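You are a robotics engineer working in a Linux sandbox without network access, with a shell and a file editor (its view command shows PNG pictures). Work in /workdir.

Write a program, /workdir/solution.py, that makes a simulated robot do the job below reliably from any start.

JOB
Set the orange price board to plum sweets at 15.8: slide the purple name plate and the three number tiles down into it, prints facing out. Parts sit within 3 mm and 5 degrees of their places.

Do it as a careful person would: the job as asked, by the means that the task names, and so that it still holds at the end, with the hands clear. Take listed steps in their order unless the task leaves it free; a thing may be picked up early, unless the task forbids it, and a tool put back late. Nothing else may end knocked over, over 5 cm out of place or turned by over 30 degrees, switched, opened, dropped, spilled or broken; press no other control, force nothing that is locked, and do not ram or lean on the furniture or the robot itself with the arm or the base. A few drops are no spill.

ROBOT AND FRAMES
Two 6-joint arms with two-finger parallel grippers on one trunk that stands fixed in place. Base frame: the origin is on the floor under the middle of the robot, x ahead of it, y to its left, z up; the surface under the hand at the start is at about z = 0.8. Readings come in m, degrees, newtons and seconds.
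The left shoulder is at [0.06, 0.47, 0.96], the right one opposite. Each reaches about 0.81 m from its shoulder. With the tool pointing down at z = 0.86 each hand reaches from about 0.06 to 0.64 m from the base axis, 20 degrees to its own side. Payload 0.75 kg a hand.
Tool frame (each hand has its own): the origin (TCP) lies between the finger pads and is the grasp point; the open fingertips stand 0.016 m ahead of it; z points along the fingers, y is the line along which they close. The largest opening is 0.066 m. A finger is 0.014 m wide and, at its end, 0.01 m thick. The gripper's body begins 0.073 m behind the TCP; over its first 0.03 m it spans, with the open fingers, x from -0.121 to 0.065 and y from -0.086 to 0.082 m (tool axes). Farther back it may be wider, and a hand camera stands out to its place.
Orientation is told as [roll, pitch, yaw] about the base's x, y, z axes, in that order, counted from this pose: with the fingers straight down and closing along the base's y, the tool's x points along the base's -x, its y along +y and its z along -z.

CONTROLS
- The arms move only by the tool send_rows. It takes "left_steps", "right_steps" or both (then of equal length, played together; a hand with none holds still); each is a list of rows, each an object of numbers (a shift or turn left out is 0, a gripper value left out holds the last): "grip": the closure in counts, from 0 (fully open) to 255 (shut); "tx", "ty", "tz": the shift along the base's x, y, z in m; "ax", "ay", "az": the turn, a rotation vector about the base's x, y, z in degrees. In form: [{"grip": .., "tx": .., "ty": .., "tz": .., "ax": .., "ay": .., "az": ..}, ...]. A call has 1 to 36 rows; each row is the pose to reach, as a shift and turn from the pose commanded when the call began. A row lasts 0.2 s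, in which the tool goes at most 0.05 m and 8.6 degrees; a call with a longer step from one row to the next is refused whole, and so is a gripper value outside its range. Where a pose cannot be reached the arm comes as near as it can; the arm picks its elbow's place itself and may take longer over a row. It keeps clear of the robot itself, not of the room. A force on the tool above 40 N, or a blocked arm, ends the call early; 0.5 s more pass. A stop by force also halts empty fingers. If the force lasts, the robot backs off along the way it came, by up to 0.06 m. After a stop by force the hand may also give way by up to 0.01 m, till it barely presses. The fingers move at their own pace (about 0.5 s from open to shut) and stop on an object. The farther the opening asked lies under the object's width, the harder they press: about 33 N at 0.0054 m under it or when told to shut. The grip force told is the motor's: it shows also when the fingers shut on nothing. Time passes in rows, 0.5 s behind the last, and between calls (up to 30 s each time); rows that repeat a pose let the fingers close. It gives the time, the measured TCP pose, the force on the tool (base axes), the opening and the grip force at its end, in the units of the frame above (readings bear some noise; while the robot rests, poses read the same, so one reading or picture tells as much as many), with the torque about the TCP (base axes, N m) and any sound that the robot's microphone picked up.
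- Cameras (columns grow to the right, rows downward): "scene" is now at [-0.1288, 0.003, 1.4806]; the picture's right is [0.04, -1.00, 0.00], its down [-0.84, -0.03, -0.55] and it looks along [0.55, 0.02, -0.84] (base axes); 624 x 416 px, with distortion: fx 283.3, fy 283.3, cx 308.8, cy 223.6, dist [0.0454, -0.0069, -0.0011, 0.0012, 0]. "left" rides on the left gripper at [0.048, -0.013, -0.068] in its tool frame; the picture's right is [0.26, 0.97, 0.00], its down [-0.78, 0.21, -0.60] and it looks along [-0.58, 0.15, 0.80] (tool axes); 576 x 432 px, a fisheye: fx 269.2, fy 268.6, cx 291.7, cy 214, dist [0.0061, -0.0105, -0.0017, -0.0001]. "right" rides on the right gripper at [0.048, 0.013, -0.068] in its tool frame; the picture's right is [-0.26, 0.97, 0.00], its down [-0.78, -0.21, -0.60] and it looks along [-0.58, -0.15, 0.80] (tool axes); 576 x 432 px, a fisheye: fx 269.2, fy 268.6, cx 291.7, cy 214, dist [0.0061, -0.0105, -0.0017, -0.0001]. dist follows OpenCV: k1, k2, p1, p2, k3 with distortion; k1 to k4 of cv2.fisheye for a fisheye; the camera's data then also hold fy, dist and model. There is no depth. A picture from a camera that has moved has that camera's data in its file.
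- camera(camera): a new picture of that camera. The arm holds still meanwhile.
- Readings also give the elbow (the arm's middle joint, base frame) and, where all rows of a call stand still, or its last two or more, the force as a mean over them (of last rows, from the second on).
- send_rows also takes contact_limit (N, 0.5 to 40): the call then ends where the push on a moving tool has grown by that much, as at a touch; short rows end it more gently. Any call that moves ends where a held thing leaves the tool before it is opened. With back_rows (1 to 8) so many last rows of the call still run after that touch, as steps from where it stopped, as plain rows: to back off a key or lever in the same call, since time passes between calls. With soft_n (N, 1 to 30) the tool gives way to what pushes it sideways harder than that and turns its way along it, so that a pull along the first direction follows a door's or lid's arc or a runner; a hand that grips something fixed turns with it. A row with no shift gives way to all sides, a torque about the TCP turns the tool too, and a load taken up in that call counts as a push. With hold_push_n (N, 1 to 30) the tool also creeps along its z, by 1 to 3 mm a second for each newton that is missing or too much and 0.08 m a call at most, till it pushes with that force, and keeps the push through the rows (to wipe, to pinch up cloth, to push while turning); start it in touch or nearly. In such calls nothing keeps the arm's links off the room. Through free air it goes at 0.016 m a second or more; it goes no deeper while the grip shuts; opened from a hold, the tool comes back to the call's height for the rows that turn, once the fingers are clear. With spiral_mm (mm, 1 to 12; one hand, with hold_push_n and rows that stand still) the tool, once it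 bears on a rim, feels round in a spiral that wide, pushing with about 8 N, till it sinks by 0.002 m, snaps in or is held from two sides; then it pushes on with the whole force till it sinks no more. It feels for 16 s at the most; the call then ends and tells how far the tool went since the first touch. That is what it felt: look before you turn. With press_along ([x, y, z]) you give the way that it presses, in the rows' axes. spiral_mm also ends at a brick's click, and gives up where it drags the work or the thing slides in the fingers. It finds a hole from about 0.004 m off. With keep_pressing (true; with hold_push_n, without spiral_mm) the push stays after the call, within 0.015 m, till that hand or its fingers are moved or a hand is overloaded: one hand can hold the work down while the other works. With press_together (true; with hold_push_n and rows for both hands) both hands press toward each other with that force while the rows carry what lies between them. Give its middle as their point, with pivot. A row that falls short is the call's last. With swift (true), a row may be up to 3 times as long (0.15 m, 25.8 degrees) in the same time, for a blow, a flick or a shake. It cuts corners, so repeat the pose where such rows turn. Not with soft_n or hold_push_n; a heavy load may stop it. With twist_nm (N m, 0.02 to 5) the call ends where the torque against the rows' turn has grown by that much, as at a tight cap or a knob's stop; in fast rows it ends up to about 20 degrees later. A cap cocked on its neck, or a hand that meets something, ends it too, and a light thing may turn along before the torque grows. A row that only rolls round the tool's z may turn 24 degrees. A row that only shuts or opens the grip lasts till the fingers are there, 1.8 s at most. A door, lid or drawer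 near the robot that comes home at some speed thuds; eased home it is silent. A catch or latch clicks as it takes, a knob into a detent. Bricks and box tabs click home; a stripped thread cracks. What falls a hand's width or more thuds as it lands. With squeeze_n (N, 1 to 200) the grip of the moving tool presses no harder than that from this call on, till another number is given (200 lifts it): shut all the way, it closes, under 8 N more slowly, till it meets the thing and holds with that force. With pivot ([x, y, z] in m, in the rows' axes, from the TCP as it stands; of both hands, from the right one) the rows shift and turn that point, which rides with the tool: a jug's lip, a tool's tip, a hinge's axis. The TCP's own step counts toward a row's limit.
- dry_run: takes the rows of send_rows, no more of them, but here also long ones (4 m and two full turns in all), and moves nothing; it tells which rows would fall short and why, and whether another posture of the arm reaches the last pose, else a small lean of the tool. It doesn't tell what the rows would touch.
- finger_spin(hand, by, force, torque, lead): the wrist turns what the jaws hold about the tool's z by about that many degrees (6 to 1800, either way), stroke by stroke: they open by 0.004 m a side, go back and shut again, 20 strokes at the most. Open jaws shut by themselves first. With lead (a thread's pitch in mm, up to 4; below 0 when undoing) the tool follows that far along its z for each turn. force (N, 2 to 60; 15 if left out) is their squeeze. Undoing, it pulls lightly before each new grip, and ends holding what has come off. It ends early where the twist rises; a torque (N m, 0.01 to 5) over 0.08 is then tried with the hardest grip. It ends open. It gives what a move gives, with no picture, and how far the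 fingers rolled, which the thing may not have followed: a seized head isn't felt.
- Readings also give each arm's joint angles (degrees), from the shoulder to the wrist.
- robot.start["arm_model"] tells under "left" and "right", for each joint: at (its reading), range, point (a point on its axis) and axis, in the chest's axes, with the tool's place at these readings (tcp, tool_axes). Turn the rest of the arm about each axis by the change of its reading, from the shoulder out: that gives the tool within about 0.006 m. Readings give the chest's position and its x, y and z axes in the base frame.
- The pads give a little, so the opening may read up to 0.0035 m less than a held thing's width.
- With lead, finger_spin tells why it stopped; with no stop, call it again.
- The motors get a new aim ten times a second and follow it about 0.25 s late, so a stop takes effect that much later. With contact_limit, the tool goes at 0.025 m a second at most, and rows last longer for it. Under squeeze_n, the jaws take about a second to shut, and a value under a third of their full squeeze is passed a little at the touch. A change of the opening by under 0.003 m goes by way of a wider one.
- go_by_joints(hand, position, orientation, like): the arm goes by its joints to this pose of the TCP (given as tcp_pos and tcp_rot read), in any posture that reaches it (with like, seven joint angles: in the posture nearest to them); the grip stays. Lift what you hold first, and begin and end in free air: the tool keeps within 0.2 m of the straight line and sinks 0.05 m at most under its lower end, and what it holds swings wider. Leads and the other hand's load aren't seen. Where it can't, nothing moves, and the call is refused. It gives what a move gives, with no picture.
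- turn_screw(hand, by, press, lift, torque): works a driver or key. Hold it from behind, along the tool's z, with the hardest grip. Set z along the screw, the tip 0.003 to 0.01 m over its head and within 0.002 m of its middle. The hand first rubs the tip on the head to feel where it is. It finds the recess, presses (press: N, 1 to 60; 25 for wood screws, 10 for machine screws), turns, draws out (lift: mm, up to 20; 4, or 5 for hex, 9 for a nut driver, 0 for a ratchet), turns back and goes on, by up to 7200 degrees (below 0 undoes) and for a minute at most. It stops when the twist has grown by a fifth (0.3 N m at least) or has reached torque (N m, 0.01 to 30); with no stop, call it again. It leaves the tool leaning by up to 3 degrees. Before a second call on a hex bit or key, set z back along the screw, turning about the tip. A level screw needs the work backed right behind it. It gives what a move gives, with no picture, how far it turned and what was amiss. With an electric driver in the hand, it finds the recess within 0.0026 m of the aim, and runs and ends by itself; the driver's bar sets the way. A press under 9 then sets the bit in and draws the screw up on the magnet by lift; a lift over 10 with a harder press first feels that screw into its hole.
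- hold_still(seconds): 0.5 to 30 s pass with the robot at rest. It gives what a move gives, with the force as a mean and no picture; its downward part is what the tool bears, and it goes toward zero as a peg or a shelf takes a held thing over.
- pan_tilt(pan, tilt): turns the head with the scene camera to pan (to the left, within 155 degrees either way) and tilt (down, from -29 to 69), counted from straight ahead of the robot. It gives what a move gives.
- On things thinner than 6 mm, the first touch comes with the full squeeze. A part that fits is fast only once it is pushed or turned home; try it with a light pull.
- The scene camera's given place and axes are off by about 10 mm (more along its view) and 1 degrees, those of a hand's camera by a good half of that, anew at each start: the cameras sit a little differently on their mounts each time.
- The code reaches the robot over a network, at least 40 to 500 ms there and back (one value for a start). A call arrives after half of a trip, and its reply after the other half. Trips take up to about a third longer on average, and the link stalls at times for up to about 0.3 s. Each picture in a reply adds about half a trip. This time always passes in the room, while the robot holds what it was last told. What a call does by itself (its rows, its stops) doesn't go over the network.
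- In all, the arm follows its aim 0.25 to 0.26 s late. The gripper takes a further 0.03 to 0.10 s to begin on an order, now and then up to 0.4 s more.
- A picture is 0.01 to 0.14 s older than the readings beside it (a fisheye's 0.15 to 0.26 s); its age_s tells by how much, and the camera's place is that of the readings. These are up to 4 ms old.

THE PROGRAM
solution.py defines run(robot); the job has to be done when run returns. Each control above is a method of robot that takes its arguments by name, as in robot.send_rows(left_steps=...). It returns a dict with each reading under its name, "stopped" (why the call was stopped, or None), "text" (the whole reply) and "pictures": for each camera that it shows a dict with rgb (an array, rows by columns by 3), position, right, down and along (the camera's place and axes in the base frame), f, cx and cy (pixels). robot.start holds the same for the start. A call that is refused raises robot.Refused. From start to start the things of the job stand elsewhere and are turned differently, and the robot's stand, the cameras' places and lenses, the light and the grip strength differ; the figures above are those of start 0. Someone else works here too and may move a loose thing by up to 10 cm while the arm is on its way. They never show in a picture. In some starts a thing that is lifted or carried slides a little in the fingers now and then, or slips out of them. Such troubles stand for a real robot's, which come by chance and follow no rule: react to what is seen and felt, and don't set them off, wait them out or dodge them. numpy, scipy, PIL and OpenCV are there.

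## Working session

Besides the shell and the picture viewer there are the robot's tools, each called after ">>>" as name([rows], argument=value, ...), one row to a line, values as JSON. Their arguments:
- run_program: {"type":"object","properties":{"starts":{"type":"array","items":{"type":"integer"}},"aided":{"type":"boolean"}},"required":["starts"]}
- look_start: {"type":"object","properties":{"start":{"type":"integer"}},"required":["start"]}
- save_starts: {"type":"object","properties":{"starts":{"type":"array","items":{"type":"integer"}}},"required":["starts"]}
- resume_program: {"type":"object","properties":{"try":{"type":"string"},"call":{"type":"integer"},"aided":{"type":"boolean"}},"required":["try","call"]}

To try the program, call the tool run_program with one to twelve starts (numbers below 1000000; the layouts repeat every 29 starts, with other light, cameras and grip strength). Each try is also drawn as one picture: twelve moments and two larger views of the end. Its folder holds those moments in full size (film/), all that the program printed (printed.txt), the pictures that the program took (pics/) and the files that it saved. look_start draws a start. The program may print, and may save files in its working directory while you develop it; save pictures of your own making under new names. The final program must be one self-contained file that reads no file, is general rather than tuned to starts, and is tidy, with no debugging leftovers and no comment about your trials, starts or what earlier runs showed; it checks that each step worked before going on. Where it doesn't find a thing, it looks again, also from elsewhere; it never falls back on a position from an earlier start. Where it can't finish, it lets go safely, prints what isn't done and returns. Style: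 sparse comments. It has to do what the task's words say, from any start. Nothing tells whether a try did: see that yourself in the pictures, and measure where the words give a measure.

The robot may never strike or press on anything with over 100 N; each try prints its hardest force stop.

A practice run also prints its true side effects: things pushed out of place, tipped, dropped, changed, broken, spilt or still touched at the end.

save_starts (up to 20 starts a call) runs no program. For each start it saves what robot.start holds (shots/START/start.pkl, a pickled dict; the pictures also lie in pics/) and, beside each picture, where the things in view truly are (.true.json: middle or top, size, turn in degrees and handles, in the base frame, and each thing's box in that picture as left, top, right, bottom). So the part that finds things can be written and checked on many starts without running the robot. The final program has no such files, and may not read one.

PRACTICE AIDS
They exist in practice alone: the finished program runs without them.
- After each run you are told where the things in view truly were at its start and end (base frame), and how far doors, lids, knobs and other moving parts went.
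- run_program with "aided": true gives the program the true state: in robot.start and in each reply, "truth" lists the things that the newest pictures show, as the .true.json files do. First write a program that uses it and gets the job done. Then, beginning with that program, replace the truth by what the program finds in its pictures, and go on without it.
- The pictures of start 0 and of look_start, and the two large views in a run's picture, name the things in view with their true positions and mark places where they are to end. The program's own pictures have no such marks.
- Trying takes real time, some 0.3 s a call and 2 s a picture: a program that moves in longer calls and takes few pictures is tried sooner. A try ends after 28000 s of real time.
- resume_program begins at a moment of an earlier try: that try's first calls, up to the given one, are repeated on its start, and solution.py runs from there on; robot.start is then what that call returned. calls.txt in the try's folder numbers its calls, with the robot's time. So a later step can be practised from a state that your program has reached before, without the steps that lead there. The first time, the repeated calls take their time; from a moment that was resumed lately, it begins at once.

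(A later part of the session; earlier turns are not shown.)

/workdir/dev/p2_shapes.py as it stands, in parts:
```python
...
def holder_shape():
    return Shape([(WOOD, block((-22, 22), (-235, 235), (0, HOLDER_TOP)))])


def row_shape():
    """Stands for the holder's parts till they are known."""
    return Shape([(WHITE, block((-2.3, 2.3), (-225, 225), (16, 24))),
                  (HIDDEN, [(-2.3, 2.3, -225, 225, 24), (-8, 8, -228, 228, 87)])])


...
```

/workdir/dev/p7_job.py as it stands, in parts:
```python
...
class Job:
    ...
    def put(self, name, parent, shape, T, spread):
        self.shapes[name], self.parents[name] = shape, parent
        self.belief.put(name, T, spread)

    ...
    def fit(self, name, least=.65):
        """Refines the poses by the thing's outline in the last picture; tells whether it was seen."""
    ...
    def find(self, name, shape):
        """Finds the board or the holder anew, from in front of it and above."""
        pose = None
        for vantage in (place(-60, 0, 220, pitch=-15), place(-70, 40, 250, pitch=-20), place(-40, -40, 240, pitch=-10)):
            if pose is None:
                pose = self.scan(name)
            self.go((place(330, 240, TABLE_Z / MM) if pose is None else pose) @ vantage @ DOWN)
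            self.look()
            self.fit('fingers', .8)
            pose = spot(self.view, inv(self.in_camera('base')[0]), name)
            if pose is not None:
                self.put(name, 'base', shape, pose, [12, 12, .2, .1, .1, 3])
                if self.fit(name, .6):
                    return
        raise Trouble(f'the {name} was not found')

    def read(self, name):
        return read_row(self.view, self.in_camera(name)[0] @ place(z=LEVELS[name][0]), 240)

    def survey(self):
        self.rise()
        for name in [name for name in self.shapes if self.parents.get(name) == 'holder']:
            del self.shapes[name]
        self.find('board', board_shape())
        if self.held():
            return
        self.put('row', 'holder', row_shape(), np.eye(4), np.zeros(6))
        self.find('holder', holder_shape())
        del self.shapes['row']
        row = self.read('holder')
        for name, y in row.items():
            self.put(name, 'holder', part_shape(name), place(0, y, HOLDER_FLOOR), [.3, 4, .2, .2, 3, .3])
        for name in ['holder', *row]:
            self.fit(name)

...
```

```bash
cd /workdir; cat dev/p1_geometry.py dev/p2_shapes.py dev/p3_edges.py
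```

```text
"""Sets the price board to plum sweets at 15.8 with the left hand, guided by its camera."""
import cv2
import numpy as np
from scipy.linalg import eigh
from scipy.ndimage import map_coordinates
from scipy.spatial import ConvexHull
from scipy.spatial.transform import Rotation

MM, DEG = 1e-3, np.pi / 180


# ---------------------------------------------------------------- frames and lenses

def frame(shift=(0, 0, 0), turn=(0, 0, 0)):
    T = np.eye(4)
    T[:3, :3] = Rotation.from_rotvec(turn).as_matrix()
    T[:3, 3] = shift
    return T


def from_axes(shift, axes):
    T = frame(shift)
    u, _, vt = np.linalg.svd(np.transpose(axes))
    T[:3, :3] = u @ vt
    return T


def twist(v):
    return frame(v[:3], v[3:])


def untwist(T):
    return np.r_[T[:3, 3], Rotation.from_matrix(T[:3, :3]).as_rotvec()]


def gap(A, B):
    """Shift and turn from B to A, in the axes of their common frame."""
    return np.r_[A[:3, 3] - B[:3, 3], Rotation.from_matrix(A[:3, :3] @ B[:3, :3].T).as_rotvec()]


def shifted(T, v):
    v = np.r_[v, 0, 0, 0]
    out = frame(turn=v[3:6]) @ T
    out[:3, 3] = T[:3, 3] + v[:3]
    return out


inv = np.linalg.inv


def apply(T, P):
    return np.asarray(P) @ T[:3, :3].T + T[:3, 3]


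def camera_frame(pic):
    return from_axes(pic['position'], [pic['right'], pic['down'], pic['along']])


def project(pic, P):
    x, y, z, k = P[..., 0], P[..., 1], P[..., 2], pic['dist']
    if pic['model'] == 'fisheye':
        r = np.hypot(x, y) + 1e-12
        t = np.arctan2(r, z)
        s = t * np.polyval([k[3], k[2], k[1], k[0], 1], t * t) / r
        u, v = x * s, y * s
    else:
        x, y = x / np.maximum(z, 1e-3), y / np.maximum(z, 1e-3)
        r2 = np.minimum(x * x + y * y, 4)
        s = np.polyval([k[4], k[1], k[0], 1], r2)
        u = x * s + 2 * k[2] * x * y + k[3] * (r2 + 2 * x * x)
        v = y * s + 2 * k[3] * x * y + k[2] * (r2 + 2 * y * y)
    return np.stack([pic['f'] * u + pic['cx'], pic['fy'] * v + pic['cy']], -1)


def rays(pic, uv):
    centre, focal = [pic['cx'], pic['cy']], [pic['f'], pic['fy']]
    w = (uv - centre) / focal
    for step in range(5):
        r = np.linalg.norm(w, axis=-1, keepdims=True) + 1e-12
        t = r if pic['model'] == 'fisheye' else np.arctan(r)
        D = np.concatenate([w * np.sin(t) / r, np.cos(t)], -1)
        w = w + (uv - project(pic, D)) / focal
    return D



# ---------------------------------------------------------------- shapes (mm)

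TABLE, FOOT, ORANGE, WOOD, WHITE, BRIGHT, SHADED, PURPLE, GREEN, FINGER, HIDDEN = range(11)
# Lightness and redness of each surface, the counter's lightness being 1.
LOOKS = np.array([[1, 0], [.3, 0], [.5, .8], [.58, .5], [.74, -.1], [1.05, -.08], [.42, -.05],
                  [.4, -.3], [.4, .05], [.12, 0], [0, 0]])
HEIGHT, TILE, PLATE = 80, 40, 70
HOLDER_FLOOR, HOLDER_TOP, BOARD_FLOOR, BOARD_TOP = 5, 16, 14, 66
SLOTS = {'purple': 75.25, '1': 12.75, '5': -34.75, '8': -90.25}


class Shape:
    """Convex solids, each given as a surface and a stack of rectangles (x0, x1, y0, y1, z)."""

    def __init__(self, solids, front=None, top=None):
        self.solids, edges = [], []
        for surface, stack in solids:
            V = np.array([(x, y, z) for x0, x1, y0, y1, z in stack for x in (x0, x1) for y in (y0, y1)]) * MM
            hull = ConvexHull(V)
            planes = np.unique(hull.equations.round(7), axis=0)
            surfaces = np.select([planes[:, 0] < -.99, planes[:, 2] > .99], [front or surface, top or surface], surface)
            self.solids.append((planes, surfaces))
            for i, corners in enumerate(hull.simplices):
                for k, j in enumerate(hull.neighbors[i]):
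                    if j > i and surface != HIDDEN and hull.equations[i, :3] @ hull.equations[j, :3] < .999:
                        edges.append(V[np.delete(corners, k)])
        self.edges = np.array(edges)


def block(x, y, z):
    return [(*x, *y, z[0]), (*x, *y, z[1])]


def board_shape():
    ribs = [(-117, -111), (-69.5, -55.5), (-14, -8), (33.5, 39.5), (111, 117)]
    shadow = (HIDDEN, block((-36, 36), (122, 136), (0, 1)))
    solids = [(FOOT, block((-36, 36), (-122, 122), (0, 14))), shadow,
              (ORANGE, block((2.5, 5.5), (-117, 117), (14, 63)) + [(4, 5.5, -117, 117, 66)])]
    for a, b in ribs:
        inner_a, inner_b = a > -117, b < 117
        lip = (a - 4 * inner_a, b + 4 * inner_b)
        solids += [(ORANGE, block((-2.5, 2.5), (a, b), (14, 63)) + [(-2.5, 2.5, a + 1.5 * inner_a, b - 1.5 * inner_b, 66)]),
                   (ORANGE, block((-5.5, -2.5), lip, (14, 63)) + [(-5.5, -4, *lip, 66)])]
    return Shape(solids)


def holder_shape():
    return Shape([(WOOD, block((-22, 22), (-235, 235), (0, HOLDER_TOP)))])


def row_shape():
    """Stands for the holder's parts till they are known."""
    return Shape([(WHITE, block((-2.3, 2.3), (-225, 225), (16, 24))),
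                  (HIDDEN, [(-2.3, 2.3, -225, 225, 24), (-8, 8, -228, 228, 87)])])


def part_shape(name, top=BRIGHT):
    """A plate or tile, standing on its origin with its print toward -x."""
    half = (TILE if name.isdigit() else PLATE) / 2
    front = {'purple': PURPLE, 'green': GREEN}.get(name)
    return Shape([(WHITE, block((-2, 2), (-half, half), (0, HEIGHT)))], front, top)


def finger_shape(opening):
    solids, h = [], opening / MM * .514 + .66
    for s in (-1, 1):
        root = (-16.2, 16.2, s * (h + 2.2), s * (h + 15.6), -25)
        solids += [(FINGER, [(-5.2, 5.2, s * h, s * (h + 1.65), 18.7), root]),
                   (HIDDEN, [root] + block((-50, 26), (s * (h + 2), s * (h + 45)), (-36, -58)))]
    return Shape(solids)

# ---------------------------------------------------------------- fitting a shape to a picture

def cast(scene, D):
    """Distance, surface and body that each camera ray meets first; scene lists (shape, pose in the camera)."""
    far, surface, body = np.full(len(D), np.inf), np.full(len(D), TABLE), np.full(len(D), -1)
    for index, (shape, T) in enumerate(scene):
        eye, local = inv(T)[:3, 3], D @ T[:3, :3]
        for planes, surfaces in shape.solids:
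            slope = planes[:, :3] @ local.T + 1e-12
            t = -(planes[:, :3] @ eye + planes[:, 3])[:, None] / slope
            entries = np.where(slope < 0, t, -np.inf)
            entry = entries.max(0)
            hit = (entry < np.where(slope > 0, t, np.inf).min(0)) & (entry > 0) & (entry < far)
            far[hit], surface[hit], body[hit] = entry[hit], surfaces[entries[:, hit].argmax(0)], index
    return far, surface, body


class View:
    def __init__(self, pic):
        self.pic = pic
        rgb = pic['rgb'].astype(np.float32)
        flat = rgb[::4, ::4].reshape(-1, 3)
        pale = flat[(flat.sum(1) > np.percentile(flat.sum(1), 80)) & (flat.min(1) > .75 * flat.max(1))]
        self.rgb = rgb / (np.median(pale, 0) if len(pale) else 200)
        self.tones = np.dstack([self.rgb.mean(2), 1.5 * (self.rgb[..., 0] - self.rgb[..., 2])]).astype(np.float32)
        soft = cv2.GaussianBlur(self.tones, (0, 0), .8)
        slopes = np.dstack([cv2.Sobel(soft, -1, 1, 0, scale=1 / 8), cv2.Sobel(soft, -1, 0, 1, scale=1 / 8)])
        size = np.linalg.norm(slopes, axis=2) + 1e-6
        # Only sharp edges count, not the soft rims of shadows.
        sharp = np.maximum(size - cv2.GaussianBlur(size, (0, 0), 2.2), 0) ** 2
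        self.fields = {0: slopes * (sharp / (sharp + .02 ** 2) / size)[..., None]}

    def field(self, blur):
        if blur not in self.fields:
            self.fields[blur] = cv2.GaussianBlur(self.fields[0], (0, 0), blur) * max(1, blur)
        return self.fields[blur]

    def inside(self, uv, margin=3):
        h, w = self.tones.shape[:2]
        ok = (uv >= margin).all(-1) & (uv < [w - margin, h - margin]).all(-1)
        if self.pic['model'] == 'fisheye':
            ok &= np.linalg.norm(uv - [self.pic['cx'], self.pic['cy']], axis=-1) < w / 2 - 8
        return ok

    def sample(self, image, uv):
        return np.stack([map_coordinates(image[..., c], [uv[..., 1], uv[..., 0]], order=1, mode='nearest')
                         for c in range(image.shape[2])], -1)

    def outline(self, shape, T, others, spacing=3):
        """Points of the shape's edges that should show, with their normals and the contrast across them."""
        points, along = [], []
        for a, b in shape.edges:
            f = np.linspace(0, 1, 25)
            uv = project(self.pic, apply(T, a + f[:, None] * (b - a)))
            run = np.r_[0, np.cumsum(np.linalg.norm(np.diff(uv, axis=0), axis=1) * self.inside(uv[1:], -40) + 1e-9)]
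            n = int(run[-1] / spacing)
            points.append(a + np.interp((np.arange(n) + .5) / max(n, 1) * run[-1], run, f)[:, None] * (b - a))
            along.append(np.tile((b - a) * 1e-3, (n, 1)))
        X, along = np.vstack(points), np.vstack(along)
        P = apply(T, X)
        uv, far = project(self.pic, P), np.linalg.norm(P, axis=1)
        scene = [(shape, T)] + others
        seen = self.inside(uv) & (cast(scene, P / far[:, None])[0] > far - .2 * MM)
        X, uv = X[seen], uv[seen]
        normal = (project(self.pic, apply(T, X + along[seen])) - uv)[:, ::-1] * [1, -1]
        normal /= np.linalg.norm(normal, axis=1, keepdims=True)
        across = uv + np.array([-1.8, -.1, .1, 1.8])[:, None, None] * normal
        sides = cast(scene, rays(self.pic, across.reshape(-1, 2)))[1].reshape(4, -1)
        contrast = LOOKS[sides[2]] - LOOKS[sides[1]]
        size = np.linalg.norm(contrast, axis=1)
        keep = (sides[0] == sides[1]) & (sides[2] == sides[3]) & (sides != HIDDEN).all(0) & (size > .25)
        return X[keep], uv[keep], normal[keep], contrast[keep] / size[keep, None]

    def motion(self, T, X):
        """Pixel motion of the points X for a small twist of their body."""
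        uv = project(self.pic, apply(T, X))
        return np.stack([project(self.pic, apply(T @ twist(e * 1e-6), X)) - uv for e in np.eye(6)], -1) / 1e-6

    def offsets(self, uv, normal, contrast, reach):
        """Distance along each normal to the picture's edge, and whether there is one."""
        d = np.arange(-reach - 1, reach + 1.1, .5)
        grid = (uv[:, None, None] + d[:, None, None] * normal[:, None, None]
                + np.array([-1.2, 0, 1.2])[:, None] * (normal[:, ::-1] * [1, -1])[:, None, None])
        profile = np.einsum('ijc,ic->ij', self.sample(self.tones, grid).mean(2), contrast)
        rise, d = profile[:, 3:] - profile[:, :-3], d[:-3] + .75
        k, i = np.clip(rise.argmax(1), 1, len(d) - 2), np.arange(len(uv))
        before, peak, after = rise[i, k - 1], rise[i, k], rise[i, k + 1]
        found = (peak >= np.maximum(before, after)) & (peak > .05)
        return np.where(found, d[k] + .25 * (before - after) / np.minimum(before - 2 * peak + after, -1e-9), 0), found

    def search(self, shape, T, root, others, rng):
        """The twist, out of those that root spans, that lays the outline best on the picture's edges."""
        X, uv, normal, contrast = self.outline(shape, T, others)
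        if len(X) < 8:
            return np.zeros(6)
        J = self.motion(T, X) @ root
        A = np.einsum('ij,ijk->ik', normal, J)
        # Short edges count the more, the fewer others tell the same.
        leverage = np.einsum('ij,ij->i', A @ inv(A.T @ A + 30 * np.eye(6)), A)
        worth = .3 / len(X) + .7 * leverage / leverage.sum()
        pick = np.searchsorted(np.cumsum(worth), (np.arange(250) + .5) / 250)
        uv, J, A = uv[pick].astype(np.float32), J[pick].astype(np.float32), A[pick]
        weight = (normal[pick, :, None] * contrast[pick, None]).reshape(-1, 4).astype(np.float32) / len(pick)
        spread = np.sqrt((A ** 2).sum(1).mean())
        Z = rng.normal(size=(2500, 6)) * rng.uniform(0, 1.5, (2500, 1))
        for blur in [b for b in (7, 5, 5, 3.5, 2.5, 2.5, 1.7, 1.7, 1.2, 1.2, .8, .8) if b < max(2, spread / 1.5)]:
            at = uv + (Z.astype(np.float32) @ J.reshape(-1, 6).T).reshape(len(Z), -1, 2)
            score = np.einsum('ijk,jk->i', cv2.remap(self.field(blur), at, None, cv2.INTER_LINEAR), weight)
            elite = Z[np.argsort(.003 * (Z ** 2).sum(1) - score)[:40]]
            stride = np.linalg.cholesky(inv(A.T @ A / len(A) / (.3 * blur) ** 2 + 4 * np.eye(6)))
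            steps = rng.normal(size=(800, 6)) * rng.uniform(.3, 2, (800, 1))
            Z = np.vstack([elite, np.tile(elite, (20, 1)) + steps @ stride.T])
        return root @ elite[0]

    def locate(self, shape, T, cov, others):
        """Fits the shape near the pose T. Gives the twist to it, its information, and the share of the outline
        that lies on edges, overall and for the worst way of moving."""
        prior, root, rng = inv(cov), np.linalg.cholesky(cov), np.random.default_rng(0)
        v = self.search(shape, T, root, others, rng)
        v = untwist(twist(v) @ twist(self.search(shape, T @ twist(v), .6 * root, others, rng)))
        for reach, scale in ((3, 1.2), (3, .8), (2, .5), (2, .4)):
            pose = T @ twist(v)
            X, uv, normal, contrast = self.outline(shape, pose, others)
            if len(X) < 20:
                return v, np.zeros((6, 6)), 0, 0
            d, found = self.offsets(uv, normal, contrast, reach)
            A = np.einsum('ij,ijk->ik', normal, self.motion(pose, X))
            step = np.zeros(6)
            for _ in range(6):
                # Neighbouring points share their errors, so each counts as a coarse measurement.
                weight = found / (1 + ((d - A @ step) / scale) ** 2) / (1 + len(X) / 150)
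                info = A.T @ (A * weight[:, None])
                step = np.linalg.solve(info + prior, A.T @ (weight * d) - prior @ v)
            v = untwist(twist(v) @ twist(step))
        matched, A = found & (abs(d - A @ step) < 1), A @ root
        worst = eigh(A[matched].T @ A[matched] + np.eye(6), A.T @ A + np.eye(6), eigvals_only=True)[0]
        return v, info, matched.mean(), worst
```

```bash
cd /workdir; cat dev/p4_arm.py dev/p5_belief.py dev/p6_find.py dev/dbg.py dev/build.sh
```

```text
# ---------------------------------------------------------------- the arms

DOWN = frame(turn=(0, np.pi, 0))
JOINTS = [0, 1, 3, 4, 5, 6]


class Trouble(Exception):
    pass


class Arm:
    """Moves the tool along straight lines, allowing for each joint's zero offset and friction band."""

    def __init__(self, robot, side):
        self.robot, self.side = robot, side
        model = robot.start['arm_model'][side]
        chest = from_axes(robot.start['chest position'], robot.start['chest axes'])
        self.rest = np.radians(model['at'])[JOINTS]
        self.limits = np.radians(model['range'])[JOINTS]
        self.points = apply(chest, np.array(model['point'])[JOINTS])
        self.axes = np.array(model['axis'])[JOINTS] @ chest[:3, :3].T
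        self.axes /= np.linalg.norm(self.axes, axis=1, keepdims=True)
        self.tool = chest @ from_axes(model['tcp'], model['tool_axes'])
        self.band = np.c_[np.zeros(6), [.28, .67, .45, .15, .2, .38]] * DEG
        self.band_cov = np.array([np.diag([.5 * DEG, .4 * width]) ** 2 for width in self.band[:, 1]])
        self.offset = np.zeros(6)
        self.read(robot.start)
        self.aim = self.pose

    def forward(self, q):
        T, axes, points = np.eye(4), [], []
        for axis, point, angle in zip(self.axes, self.points, q - self.rest):
            axes.append(T[:3, :3] @ axis)
            points.append(apply(T, point))
            T = T @ frame(point, axis * angle) @ frame(-point)
        T = T @ self.tool
        return T, np.hstack([np.cross(axes, T[:3, 3] - np.array(points)), axes]).T

    def solve(self, T, q):
        """Joint angles for the pose, near q; None where it is out of reach."""
        for _ in range(40):
            here, J = self.forward(q)
            miss = gap(T, here)
            if abs(miss).max() < 1e-6:
                return q
            step = np.linalg.solve(J.T @ J + 1e-7 * np.eye(6), J.T @ miss)
            q = q + step * min(1, .3 / abs(step).max())
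        return None

    def reaches(self, T):
        q = self.solve(T, self.q)
        margin = np.radians([5, 5, 22, 5, 5, 5])
        return q is not None and (q > self.limits[:, 0] + margin).all() and (q < self.limits[:, 1] - margin).all()

    def read(self, reply):
        angles = Rotation.from_euler('xyz', reply[self.side + '_tcp_rot'], degrees=True)
        self.pose = frame(reply[self.side + '_tcp_pos'], angles.as_rotvec()) @ DOWN
        told = np.radians(reply[self.side + '_joint angles'])[JOINTS]
        solved = self.solve(self.pose, told)
        self.q = told if solved is None else solved
        self.opening = reply[self.side + '_grip_width']

    def actual(self):
        return self.forward(self.q + self.offset)[0]

    def send(self, aims, grip=None, **options):
        rows = []
        for aim in aims:
            v = gap(aim, self.aim) / [1, 1, 1, DEG, DEG, DEG]
            rows.append(dict(zip(('tx', 'ty', 'tz', 'ax', 'ay', 'az'), v.tolist()), **({} if grip is None else {'grip': grip})))
        reply = self.robot.send_rows(**{self.side + '_steps': rows}, **options)
        self.read(reply)
        self.aim = self.pose if reply['stopped'] else aims[-1]
        return reply['stopped']

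    def grip(self, opening, rows=4, **options):
        return self.send([self.aim] * rows, int(round(255 * (1 - opening / .066))), **options)

    def jump(self, T):
        angles = Rotation.from_matrix((T @ DOWN.T)[:3, :3]).as_euler('xyz', degrees=True)
        self.read(self.robot.go_by_joints(hand=self.side, position=T[:3, 3].tolist(), orientation=angles.tolist()))
        self.aim = T

    def move(self, target, stride=.03, free=True):
        """Gives the reason for a stop, or None. Moves in free air also teach the friction bands."""
        here, start = self.actual(), self.q
        way = gap(target, here)
        size = max(np.linalg.norm(way[:3]) / stride, np.linalg.norm(way[3:]) / (min(6, 300 * stride) * DEG))
        n = int(np.ceil(size))
        shares = np.linspace(0, 1, n + 1)[1:]
        if n > 2:
            shares = np.r_[.3 / n, shares[:-1], 1 - .4 / n, 1 - .1 / n, 1]
        path = [start + self.offset]
        for share in shares:
            q = self.solve(shifted(here, way * share), path[-1])
            if q is None:
                raise Trouble('a place is out of reach')
            path.append(q)
        path = np.array(path) - self.offset
        moving = np.ptp(path, axis=0) > .05 * DEG
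        heading = np.sign(np.diff(path, axis=0)) * moving
        aims = [self.forward(q + self.band[:, 0] + s * self.band[:, 1])[0] for q, s in zip(path[1:], heading)]
        aims.append(aims[-1])
        for first in range(0, len(aims), 36):
            stopped = self.send(aims[first:first + 36])
            if stopped:
                return stopped
        if free:
            self.learn(path, heading[-1], start)
        return None

    def learn(self, path, heading, start):
        lag = path[-1] + self.band[:, 0] + heading * self.band[:, 1] - self.q
        for j in range(6):
            self.band_cov[j, 0, 0] += (.03 * DEG) ** 2 + (.01 * np.linalg.norm(self.q - start)) ** 2
            turned = (self.q[j] - (path[:, j].min() if heading[j] > 0 else path[:, j].max())) * heading[j]
            h = np.array([1, heading[j]])
            short = (lag[j] - h @ self.band[j]) * heading[j] > 0
            if heading[j] and (turned > .1 * DEG or short):
                gain = self.band_cov[j] @ h / (h @ self.band_cov[j] @ h + (.08 * DEG) ** 2)
                self.band[j] += gain * (lag[j] - h @ self.band[j])
                self.band_cov[j] -= np.outer(gain, h @ self.band_cov[j])



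# ---------------------------------------------------------------- what is known of the poses

UNITS = np.repeat([MM, DEG], 3)


def place(x=0, y=0, z=0, roll=0, pitch=0, yaw=0):
    return twist(np.array([x, y, z, roll, pitch, yaw]) * UNITS)


def adjoint(T):
    R = T[:3, :3]
    return np.block([[R, np.cross(T[:3, 3], R.T).T], [np.zeros((3, 3)), R]])


class Belief:
    """The arm's joint offsets and named poses, with one covariance; spreads are in mm and degrees."""

    def __init__(self, arm):
        self.arm, self.pose, self.rows = arm, {}, {}
        self.cov = np.diag(np.radians([1.5, 1, 1, 2.5, 2, 2])) ** 2

    def put(self, name, T, spread):
        if name not in self.rows:
            self.rows[name] = slice(len(self.cov), len(self.cov) + 6)
            self.cov = np.pad(self.cov, (0, 6))
        self.pose[name], self.cov[self.rows[name]], self.cov[:, self.rows[name]] = T, 0, 0
        self.loosen(name, spread)

    def loosen(self, name, spread, about=np.eye(4)):
        root = adjoint(about) * (spread * UNITS)
        self.cov[self.rows[name], self.rows[name]] += root @ root.T

    def chain(self, names, q):
        """The product of the poses, and its twist per error; 'base' is the base as seen from the tool at q."""
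        T, H = np.eye(4), np.zeros((6, len(self.cov)))
        for name in names:
            if name == 'base':
                tool, J = self.arm.forward(q + self.arm.offset)
                step, rows, own = inv(tool), slice(6), -adjoint(frame(tool[:3, 3])) @ J
            else:
                step, rows, own = self.pose[name], self.rows[name], np.eye(6)
            T, H = T @ step, adjoint(inv(step)) @ H
            H[:, rows] += own
        return T, H

    def update(self, H, cov, v, info):
        gain = self.cov @ H.T @ inv(cov)
        self.cov -= gain @ (cov - inv(info + inv(cov))) @ gain.T
        self.arm.offset += gain[:6] @ v
        for name, rows in self.rows.items():
            self.pose[name] = self.pose[name] @ twist(gain[rows] @ v)


# ---------------------------------------------------------------- finding things by colour and print

TABLE_Z = .8
# Digits as bitmaps of 16 rows by 12 columns, 2 mm to the cell.
GLYPHS = {'1': '0300703f07f07f00f00f00f00f00f00f00f07fe7ff7fe7fe',
          '2': '1f07fc7fcf1ee1e01e03c03c0780f03e07f07fefff7ff7fe',
          '3': '1f83fc7fe71e00e01e03c07c07e01e00fe1ff3effe7fc1f8',
          '5': '7f87fc7fc7f07007307fc7fe31e00e00ef0e79e7fe3fc0f0',
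          '8': '0fc3fe3ff78f78f38e3fe3fe7fe78ff8ff9ffff7fe7fc1f8'}


def spot(view, camera, name):
    """Rough pose of the orange board or the wooden holder on the counter, or None."""
    r, g, b = np.moveaxis(view.rgb, 2, 0)
    if name == 'board':
        mask, height, length = g < .6 * r, 45, 234
    else:
        mask, height, length = (g > .66 * r) & (g < .9 * r) & (b > .35 * r), 12, 470
    evidence = np.where(mask & (b < .88 * g) & (r > .3), 1, -.5 * (r > .3)).astype(np.float32)
    x, y = np.mgrid[50:800:4, -400:750:4] * MM
    P = apply(inv(camera), np.dstack([x, y, np.full(x.shape, TABLE_Z + height * MM)]))
    uv = project(view.pic, P)
    ground = view.sample(evidence[..., None], uv)[..., 0] * (view.inside(uv) & (P[..., 2] > 0))
    dx, dy = np.mgrid[-65:66, -65:66] * 4
    best, pose = .35, None
    for yaw in np.arange(-40, 41, 2) * DEG:
        bar = (abs(dx * np.cos(yaw) + dy * np.sin(yaw)) < 14) & (abs(dy * np.cos(yaw) - dx * np.sin(yaw)) < length / 2)
        score = cv2.filter2D(ground, -1, bar / bar.sum(), borderType=cv2.BORDER_CONSTANT)
        k = np.unravel_index(score.argmax(), score.shape)
        if score[k] > best:
            best, pose = score[k], frame((x[k], y[k], TABLE_Z), (0, 0, yaw))
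    return pose


def read_row(view, T, half):
    """Places (mm along y) of the prints that stand in a row on the y axis of the pose T, facing -x."""
    z, y = np.mgrid[HEIGHT:0:-1, half:-half:-1] - .5
    uv = project(view.pic, apply(T, np.dstack([np.full(y.shape, -2), y, z]) * MM))
    row = (view.sample(view.rgb, uv) * view.inside(uv)[..., None]).astype(np.float32)
    r, g, b = np.moveaxis(row[8:38], 2, 0)
    scores = {name: np.convolve(mask.mean(0), np.hanning(PLATE) / 20, 'same') for name, mask in
              (('purple', (b > 1.3 * g) & (r > g)), ('green', (g > 1.15 * r) & (g > 1.2 * b)))}
    found = {name: y[0, score > .6 * score.max()].mean() for name, score in scores.items() if score.max() > .5}
    scores = {}
    for digit, bits in GLYPHS.items():
        ink = np.unpackbits(np.frombuffer(bytes.fromhex(bits), np.uint8)).reshape(16, 12).astype(np.float32)
        glyph = cv2.GaussianBlur(np.pad(np.kron(ink, np.ones((2, 2), np.float32)), 4), (0, 0), 1.2)
        match = cv2.matchTemplate(-row[8:70].mean(2), glyph, cv2.TM_CCOEFF_NORMED).max(0)
        scores[digit] = np.pad(match, (16, 15))
    rival = cv2.dilate(np.max(list(scores.values()), 0)[None], np.ones((1, 31)))[0]
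    for digit, score in scores.items():
        score = score * (score >= rival)
        if score.max() > .65:
            found[digit] = y[0, score.argmax()]
    return found


import pickle, time
np.set_printoptions(precision=2,suppress=True,linewidth=200)
class Rec:
    def __init__(s, robot):
        s._r = robot; s.log = [('start', {}, robot.start)]; s.start = robot.start; s.Refused = robot.Refused
    def __getattr__(s, n):
        def f(**k):
            r = getattr(s._r, n)(**k); s.log.append((n, k, r)); return r
        return f
_f = lambda v: '[' + ' '.join('%.1f' % x for x in v) + ']'
DBG = {'fits': [], 'last': None}
_loc = View.locate
def _locate(self, shape, T, cov, others, *a, **k):
    out = _loc(self, shape, T, cov, others, *a, **k); DBG['last'] = (out, cov, self.outline(shape, T @ twist(out[0]), others)[1]); return out
View.locate = _locate
_fit = Job.fit
def _fit2(self, name, *a, **k):
    t = time.process_time(); ok = _fit(self, name, *a, **k); (v, info, q, n), cov, uv = DBG['last']
    i = max(j for j, l in enumerate(self.robot.log) if l[0] == 'camera')
    DBG['fits'].append((i, name, uv, ok))
    print(i, 'FIT', name, 'ok' if ok else 'NO', 'q %.2f %.2f n %d' % (q, n, len(uv)), 'v', _f(v / UNITS), 'chi %.1f' % np.sqrt(v @ inv(cov) @ v), 'sd', _f(np.sqrt(np.diag(inv(info + inv(cov)))) / UNITS),
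          'pose', _f(untwist(self.belief.pose[name]) / UNITS) if self.parents.get(name) != 'fingers' else _f(untwist(inv(self.belief.pose[name]) @ DOWN @ place(yaw=90)) / UNITS), 'E ' + _f(self.arm.offset / DEG) + _f(untwist(self.belief.pose['flex']) / UNITS) if self.parents.get(name) == 'base' else '')
    return ok
Job.fit = _fit2
_go = Job.go
def _go2(self, T, *a, **k):
    try: return _go(self, T, *a, **k)
    finally:
        p = place(z=75)
        print(len(self.robot.log) - 1, 'go', _f(T[:3, 3] / MM), 'miss', _f(gap(self.tool() @ p, T @ p) / UNITS), 'F', _f(next(l[2] for l in self.robot.log[::-1] if 'left_ft_force' in l[2])['left_ft_force']), 'w %.1f' % (self.arm.opening / MM))
Job.go = _go2
_run = run
def run(robot):
    robot = Rec(robot)
    import sys; out = sys.stdout; sys.stdout = open("dbg.txt", "w") if type(robot._r).__name__ != "Replay" else out
    try: _run(robot)
    finally:
        if type(robot._r).__name__ != 'Replay':
            pickle.dump([(n, k, {**r, 'pictures': {c: {a: b for a, b in p.items() if a != 'rgb'} for c, p in r.get('pictures', {}).items()}}) for n, k, r in robot.log], open('log.pkl', 'wb')); pickle.dump(DBG['fits'], open('fits.pkl', 'wb'))
            sys.stdout.close(); sys.stdout = out
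            print(''.join(l for l in open('dbg.txt') if not l[0].isdigit()))
cd /workdir; cat dev/p[1-9]_*.py > solution.py; [ "$1" = final ] || cat dev/dbg.py >> solution.py
```

```bash
cd /workdir; python3 - <<'E'
import re
p='dev/p7_job.py'; s=open(p).read()
s=s.replace("""                self.put(name, 'base', shape, pose, [12, 12, .2, .1, .1, 3])
                if self.fit(name, .6):""","""                self.put(name, 'base', shape, pose, [12, 12, .2, .1, .1, 3])
                if name == 'holder':
                    self.put('row', name, row_shape(), np.eye(4), np.zeros(6))
                seen = self.fit(name, .6)
                self.shapes.pop('row', None)
                if seen:""")
s=s.replace("""        self.put('row', 'holder', row_shape(), np.eye(4), np.zeros(6))
        self.find('holder', holder_shape())
        del self.shapes['row']
""","""        self.find('holder', holder_shape())
""")
open(p,'w').write(s)
E
sh dev/build.sh; cat dev/lib.py dev/show.py dev/replay.py; ls runs
```

```text
import sys,pickle,glob,json
sys.path.insert(0,'/workdir/dev')
for _f in sorted(glob.glob('/workdir/dev/p[0-9]_*.py')): exec(compile(open(_f).read(),_f,'exec'))
from mont import mont
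np.set_printoptions(precision=2,suppress=True,linewidth=200)
def canvas(pic,bx=None,sc=2,gamma=0.7):
    h,w=pic['rgb'].shape[:2];bx=bx or (0,0,w,h);x0,y0,x1,y1=bx
    im=(255*(pic['rgb'][y0:y1,x0:x1,::-1]/255.)**gamma).astype(np.uint8)
    im=cv2.resize(im,None,fx=sc,fy=sc,interpolation=cv2.INTER_CUBIC)
    def dots(uv,col=(0,255,0),r=1.1):
        for u in uv: cv2.circle(im,tuple(np.round(((u-np.array(bx[:2])+.5)*sc-.5)*16).astype(int)),int(16*r),col,-1,cv2.LINE_AA,4)
    return im,dots
def start_of(s): return pickle.load(open(f'/workdir/shots/{s}/start.pkl','rb'))
def truth_of(s):
    T={}
    for f in glob.glob(f'/workdir/shots/{s}/pics/*.true.json'):
        for t in json.load(open(f))['things']: T[t['name']]=t
    return T
def tcp_of(r,side='left'):
    T=frame(r[side+'_tcp_pos']);T[:3,:3]=Rotation.from_euler('xyz',r[side+'_tcp_rot'],degrees=True).as_matrix()@np.diag([-1.,1,-1]);return T

def run_dir(n): return glob.glob('/workdir/runs/%03d_start%s'%(int(str(n).split('_')[0]),(str(n).split('_')+['*'])[1]))[0]
def load_log(d):
    log=pickle.load(open(d+'/log.pkl','rb'))
    fs=iter(f for f in sorted(glob.glob(d+'/pics/*.png'),key=lambda f:int(f.split('/')[-1].split('_')[0])) if '/000_' not in f)
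    for i,(n,k,r) in enumerate(log):
        for c,p in r.get('pictures',{}).items():
            if 'rgb' not in p: p['rgb']=cv2.imread(next(fs) if i else d+'/pics/000_%s.png'%c)[...,::-1].copy()
    return log
exec(open('/workdir/dev/lib.py').read())
d=run_dir(sys.argv[1])
log=load_log(d);fits=pickle.load(open(sys.argv[5] if len(sys.argv)>5 else d+'/fits.pkl','rb'))
ids=[i for i,l in enumerate(log) if l[0]=='camera' and 'left' in l[2]['pictures']] if sys.argv[2]=='all' else eval(sys.argv[2]+',')
bx=eval(sys.argv[3]) if len(sys.argv)>3 else (140,0,460,220);sc=float(sys.argv[4]) if len(sys.argv)>4 else 1.5
ims=[]
for i in ids:
    im,dots=canvas(list(log[i][2]['pictures'].values())[0],bx,sc,.8)
    for j,n,uv,ok in fits:
        if j==i: dots(uv,(0,0,255) if not ok else (0,255,0) if n in('board','holder','fingers') else (255,0,255),.8)
    ims.append(im)
mont(ims,min(len(ims),max(1,int(2000//ims[0].shape[1]))),'/tmp/m1.png',labels=list(ids),rgb=False)
# replays the pictures and readings of a run through the current perception; call order of the pictures must be the same
import sys
exec(open('/workdir/dev/lib.py').read())
exec(open('/workdir/dev/dbg.py').read())
d=run_dir(sys.argv[1]);log=load_log(d)
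class Replay:
    start=log[0][2]
    class Refused(Exception): pass
    i=0
    def camera(s,**k):
        s.i=next((j for j in range(s.i+1,len(log)) if log[j][0]=='camera'),None)
        if s.i is None: raise s.Refused('log over')
        return log[s.i][2]
rp=Replay()
def nextcam(): return next((j for j in range(rp.i+1,len(log)) if log[j][0]=='camera'),len(log))
def last_read(): return [l[2] for l in log[:nextcam()] if l[0]!='camera'][-1]
def fake_move(self,T,*a,**k): self.q=self.solve(T,self.q+self.offset)-self.offset;self.opening=last_read()['left_grip_width']
def fake_grip(self,o,*a,**k):
    self.opening=last_read()['left_grip_width']
    if o==0:
        j=next(j for j in range(rp.i,len(log)) if log[j][0]=='send_rows' and 'grip' in log[j][1]['left_steps'][0]);pass
Arm.move=fake_move;Arm.grip=fake_grip;Arm.jump=lambda s,T:None;Job.go=_go
class Rec2:
    start=rp.start;Refused=rp.Refused
    @property
    def log(s): return log[:rp.i+1]
    def camera(s,**k): return rp.camera(**k)
    def pan_tilt(s,**k): pass
MEAS=[]
_up=Belief.update
_f3=Job.fit
def _f4(self,name,*a,**k):
    T=self.in_camera(name)[0];ok=_f3(self,name,*a,**k);(v,info,q,w),cov,uv=DBG['last']
    MEAS.append(dict(i=rp.i,name=name,parent=self.parents.get(name),T=T@twist(v),v=v,cov=cov,info=info,q=q,w=w,read=self.view_pose,ok=ok,joints=last_read(),F=self.belief.pose['fingers'],E=self.belief.pose['flex'],pose=self.belief.pose[name]));return ok
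Job.fit=_f4
_run(Rec2())
pickle.dump(DBG['fits'],open('/tmp/fits%s.pkl'%sys.argv[1],'wb'));pickle.dump(MEAS,open('/tmp/meas%s.pkl'%sys.argv[1],'wb'))
002_start1
004_start0
005_start0
006_start0
007_start0
008_start0
009_start1
010_start1
011_start2
011_start3
011_start4
011_start5
012_start2
012_start3
```

View /workdir/start0/pics/000_scene.png

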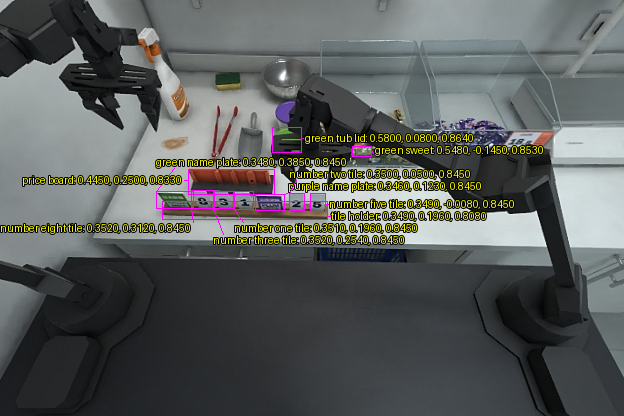

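>>> run_program(starts=[2,3])

```text
start 2: the program ran to its end; ended at 307 s after 190 calls; force stops 0; side effects: none; picture: runs/013_start2/film.png
truly, at the start (base frame, m): purple name plate middle [0.269, 0.119, 0.845], turned -90.0 degrees; number one tile middle [0.274, 0.192, 0.845], turned -90.0 degrees; number five tile middle [0.273, -0.012, 0.845], turned -90.0 degrees; number eight tile middle [0.274, 0.308, 0.845], turned -90.0 degrees; green sweet middle [0.543, -0.303, 0.844], turned 0.0 degrees; green name plate middle [0.27, 0.381, 0.845], turned -90.0 degrees; green sweet middle [0.496, -0.3, 0.817], turned -1.0 degrees; green sweet middle [0.524, -0.3, 0.83], turned 168.0 degrees; green sweet middle [0.497, -0.259, 0.842], turned -11.0 degrees; green sweet middle [0.555, -0.26, 0.856], turned -175.0 degrees; green sweet middle [0.549, -0.247, 0.865], turned 102.0 degrees; green sweet middle [0.584, -0.274, 0.86], turned 130.0 degrees; green sweet middle [0.501, -0.216, 0.857], turned -176.0 degrees; green sweet middle [0.592, -0.288, 0.845], turned -47.0 degrees; green sweet middle [0.521, -0.228, 0.852], turned 19.0 degrees; green sweet middle [0.51, -0.238, 0.832], turned 52.0 degrees
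truly, at the end (base frame, m): purple name plate middle [0.395, 0.324, 0.854], turned -90.0 degrees; number one tile middle [0.395, 0.262, 0.854], turned -90.0 degrees; number five tile middle [0.395, 0.215, 0.854], turned -90.0 degrees; number eight tile middle [0.395, 0.16, 0.854], turned -90.0 degrees; number three tile middle [0.274, 0.25, 0.845], turned -90.0 degrees; tile holder middle [0.269, 0.192, 0.808], turned -90.0 degrees; number two tile middle [0.272, 0.046, 0.845], turned -90.0 degrees; price board middle [0.395, 0.25, 0.833], turned -90.0 degrees; green name plate middle [0.267, 0.381, 0.845], turned -90.0 degrees; green tub lid middle [0.53, 0.08, 0.864], turned -90.0 degrees; tub with the green lid middle [0.53, 0.08, 0.833], turned -90.0 degrees; sweet scoop middle [0.6, 0.215, 0.821], turned 2.0 degrees; green sweet middle [0.521, -0.036, 0.839], turned 54.0 degrees; green sweet middle [0.497, -0.259, 0.842], turned -11.0 degrees; green sweet middle [0.496, -0.3, 0.817], turned -1.0 degrees; green sweet middle [0.524, -0.3, 0.83], turned 168.0 degrees
truly, parts that move: spray bottle trigger turns from 0 (shut) to 20 (open) degrees: -0 at the start, -0 to -0 on the way, -0 at the end
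Not done: the board was not found

start 3: the program ran to its end; ended at 348 s after 198 calls; force stops 0; side effects: none; picture: runs/013_start3/film.png
truly, at the start (base frame, m): purple name plate middle [0.292, 0.18, 0.845], turned -90.0 degrees; number one tile middle [0.296, 0.253, 0.845], turned -90.0 degrees; number five tile middle [0.297, 0.049, 0.845], turned -90.0 degrees; number eight tile middle [0.296, 0.369, 0.845], turned -90.0 degrees; number three tile middle [0.296, 0.311, 0.845], turned -90.0 degrees; green name plate middle [0.291, 0.442, 0.845], turned -90.0 degrees; green sweet middle [0.543, -0.303, 0.844], turned 0.0 degrees; green sweet middle [0.496, -0.3, 0.817], turned -1.0 degrees; green sweet middle [0.524, -0.3, 0.83], turned 168.0 degrees; tile holder middle [0.294, 0.253, 0.808], turned -90.0 degrees; green sweet middle [0.497, -0.259, 0.842], turned -11.0 degrees; price board middle [0.395, 0.25, 0.833], turned -90.0 degrees; green sweet middle [0.555, -0.26, 0.856], turned -175.0 degrees; green sweet middle [0.549, -0.247, 0.865], turned 102.0 degrees; green sweet middle [0.584, -0.274, 0.86], turned 130.0 degrees; green sweet middle [0.501, -0.216, 0.857], turned -176.0 degrees
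truly, at the end (base frame, m): purple name plate middle [0.395, 0.324, 0.854], turned -90.0 degrees; number one tile middle [0.395, 0.262, 0.854], turned -90.0 degrees; number five tile middle [0.395, 0.215, 0.854], turned -90.0 degrees; number eight tile middle [0.395, 0.16, 0.854], turned -90.0 degrees; number two tile middle [0.297, 0.107, 0.845], turned -90.0 degrees; number three tile middle [0.295, 0.311, 0.845], turned -90.0 degrees; tile holder middle [0.293, 0.253, 0.808], turned -90.0 degrees; price board middle [0.395, 0.25, 0.833], turned -90.0 degrees; green name plate middle [0.29, 0.442, 0.845], turned -90.0 degrees; green tub lid middle [0.53, 0.08, 0.864], turned -90.0 degrees; tub with the green lid middle [0.53, 0.08, 0.833], turned -90.0 degrees; sweet scoop middle [0.6, 0.215, 0.821], turned 2.0 degrees; green sweet middle [0.521, -0.036, 0.839], turned 54.0 degrees; green sweet middle [0.497, -0.259, 0.842], turned -11.0 degrees; green sweet middle [0.496, -0.3, 0.817], turned -1.0 degrees; green sweet middle [0.522, -0.054, 0.837], turned 171.0 degrees
truly, parts that move: spray bottle trigger turns from 0 (shut) to 20 (open) degrees: -0 at the start, -0 to -0 on the way, -0 at the end
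Not done: the board was not found
```

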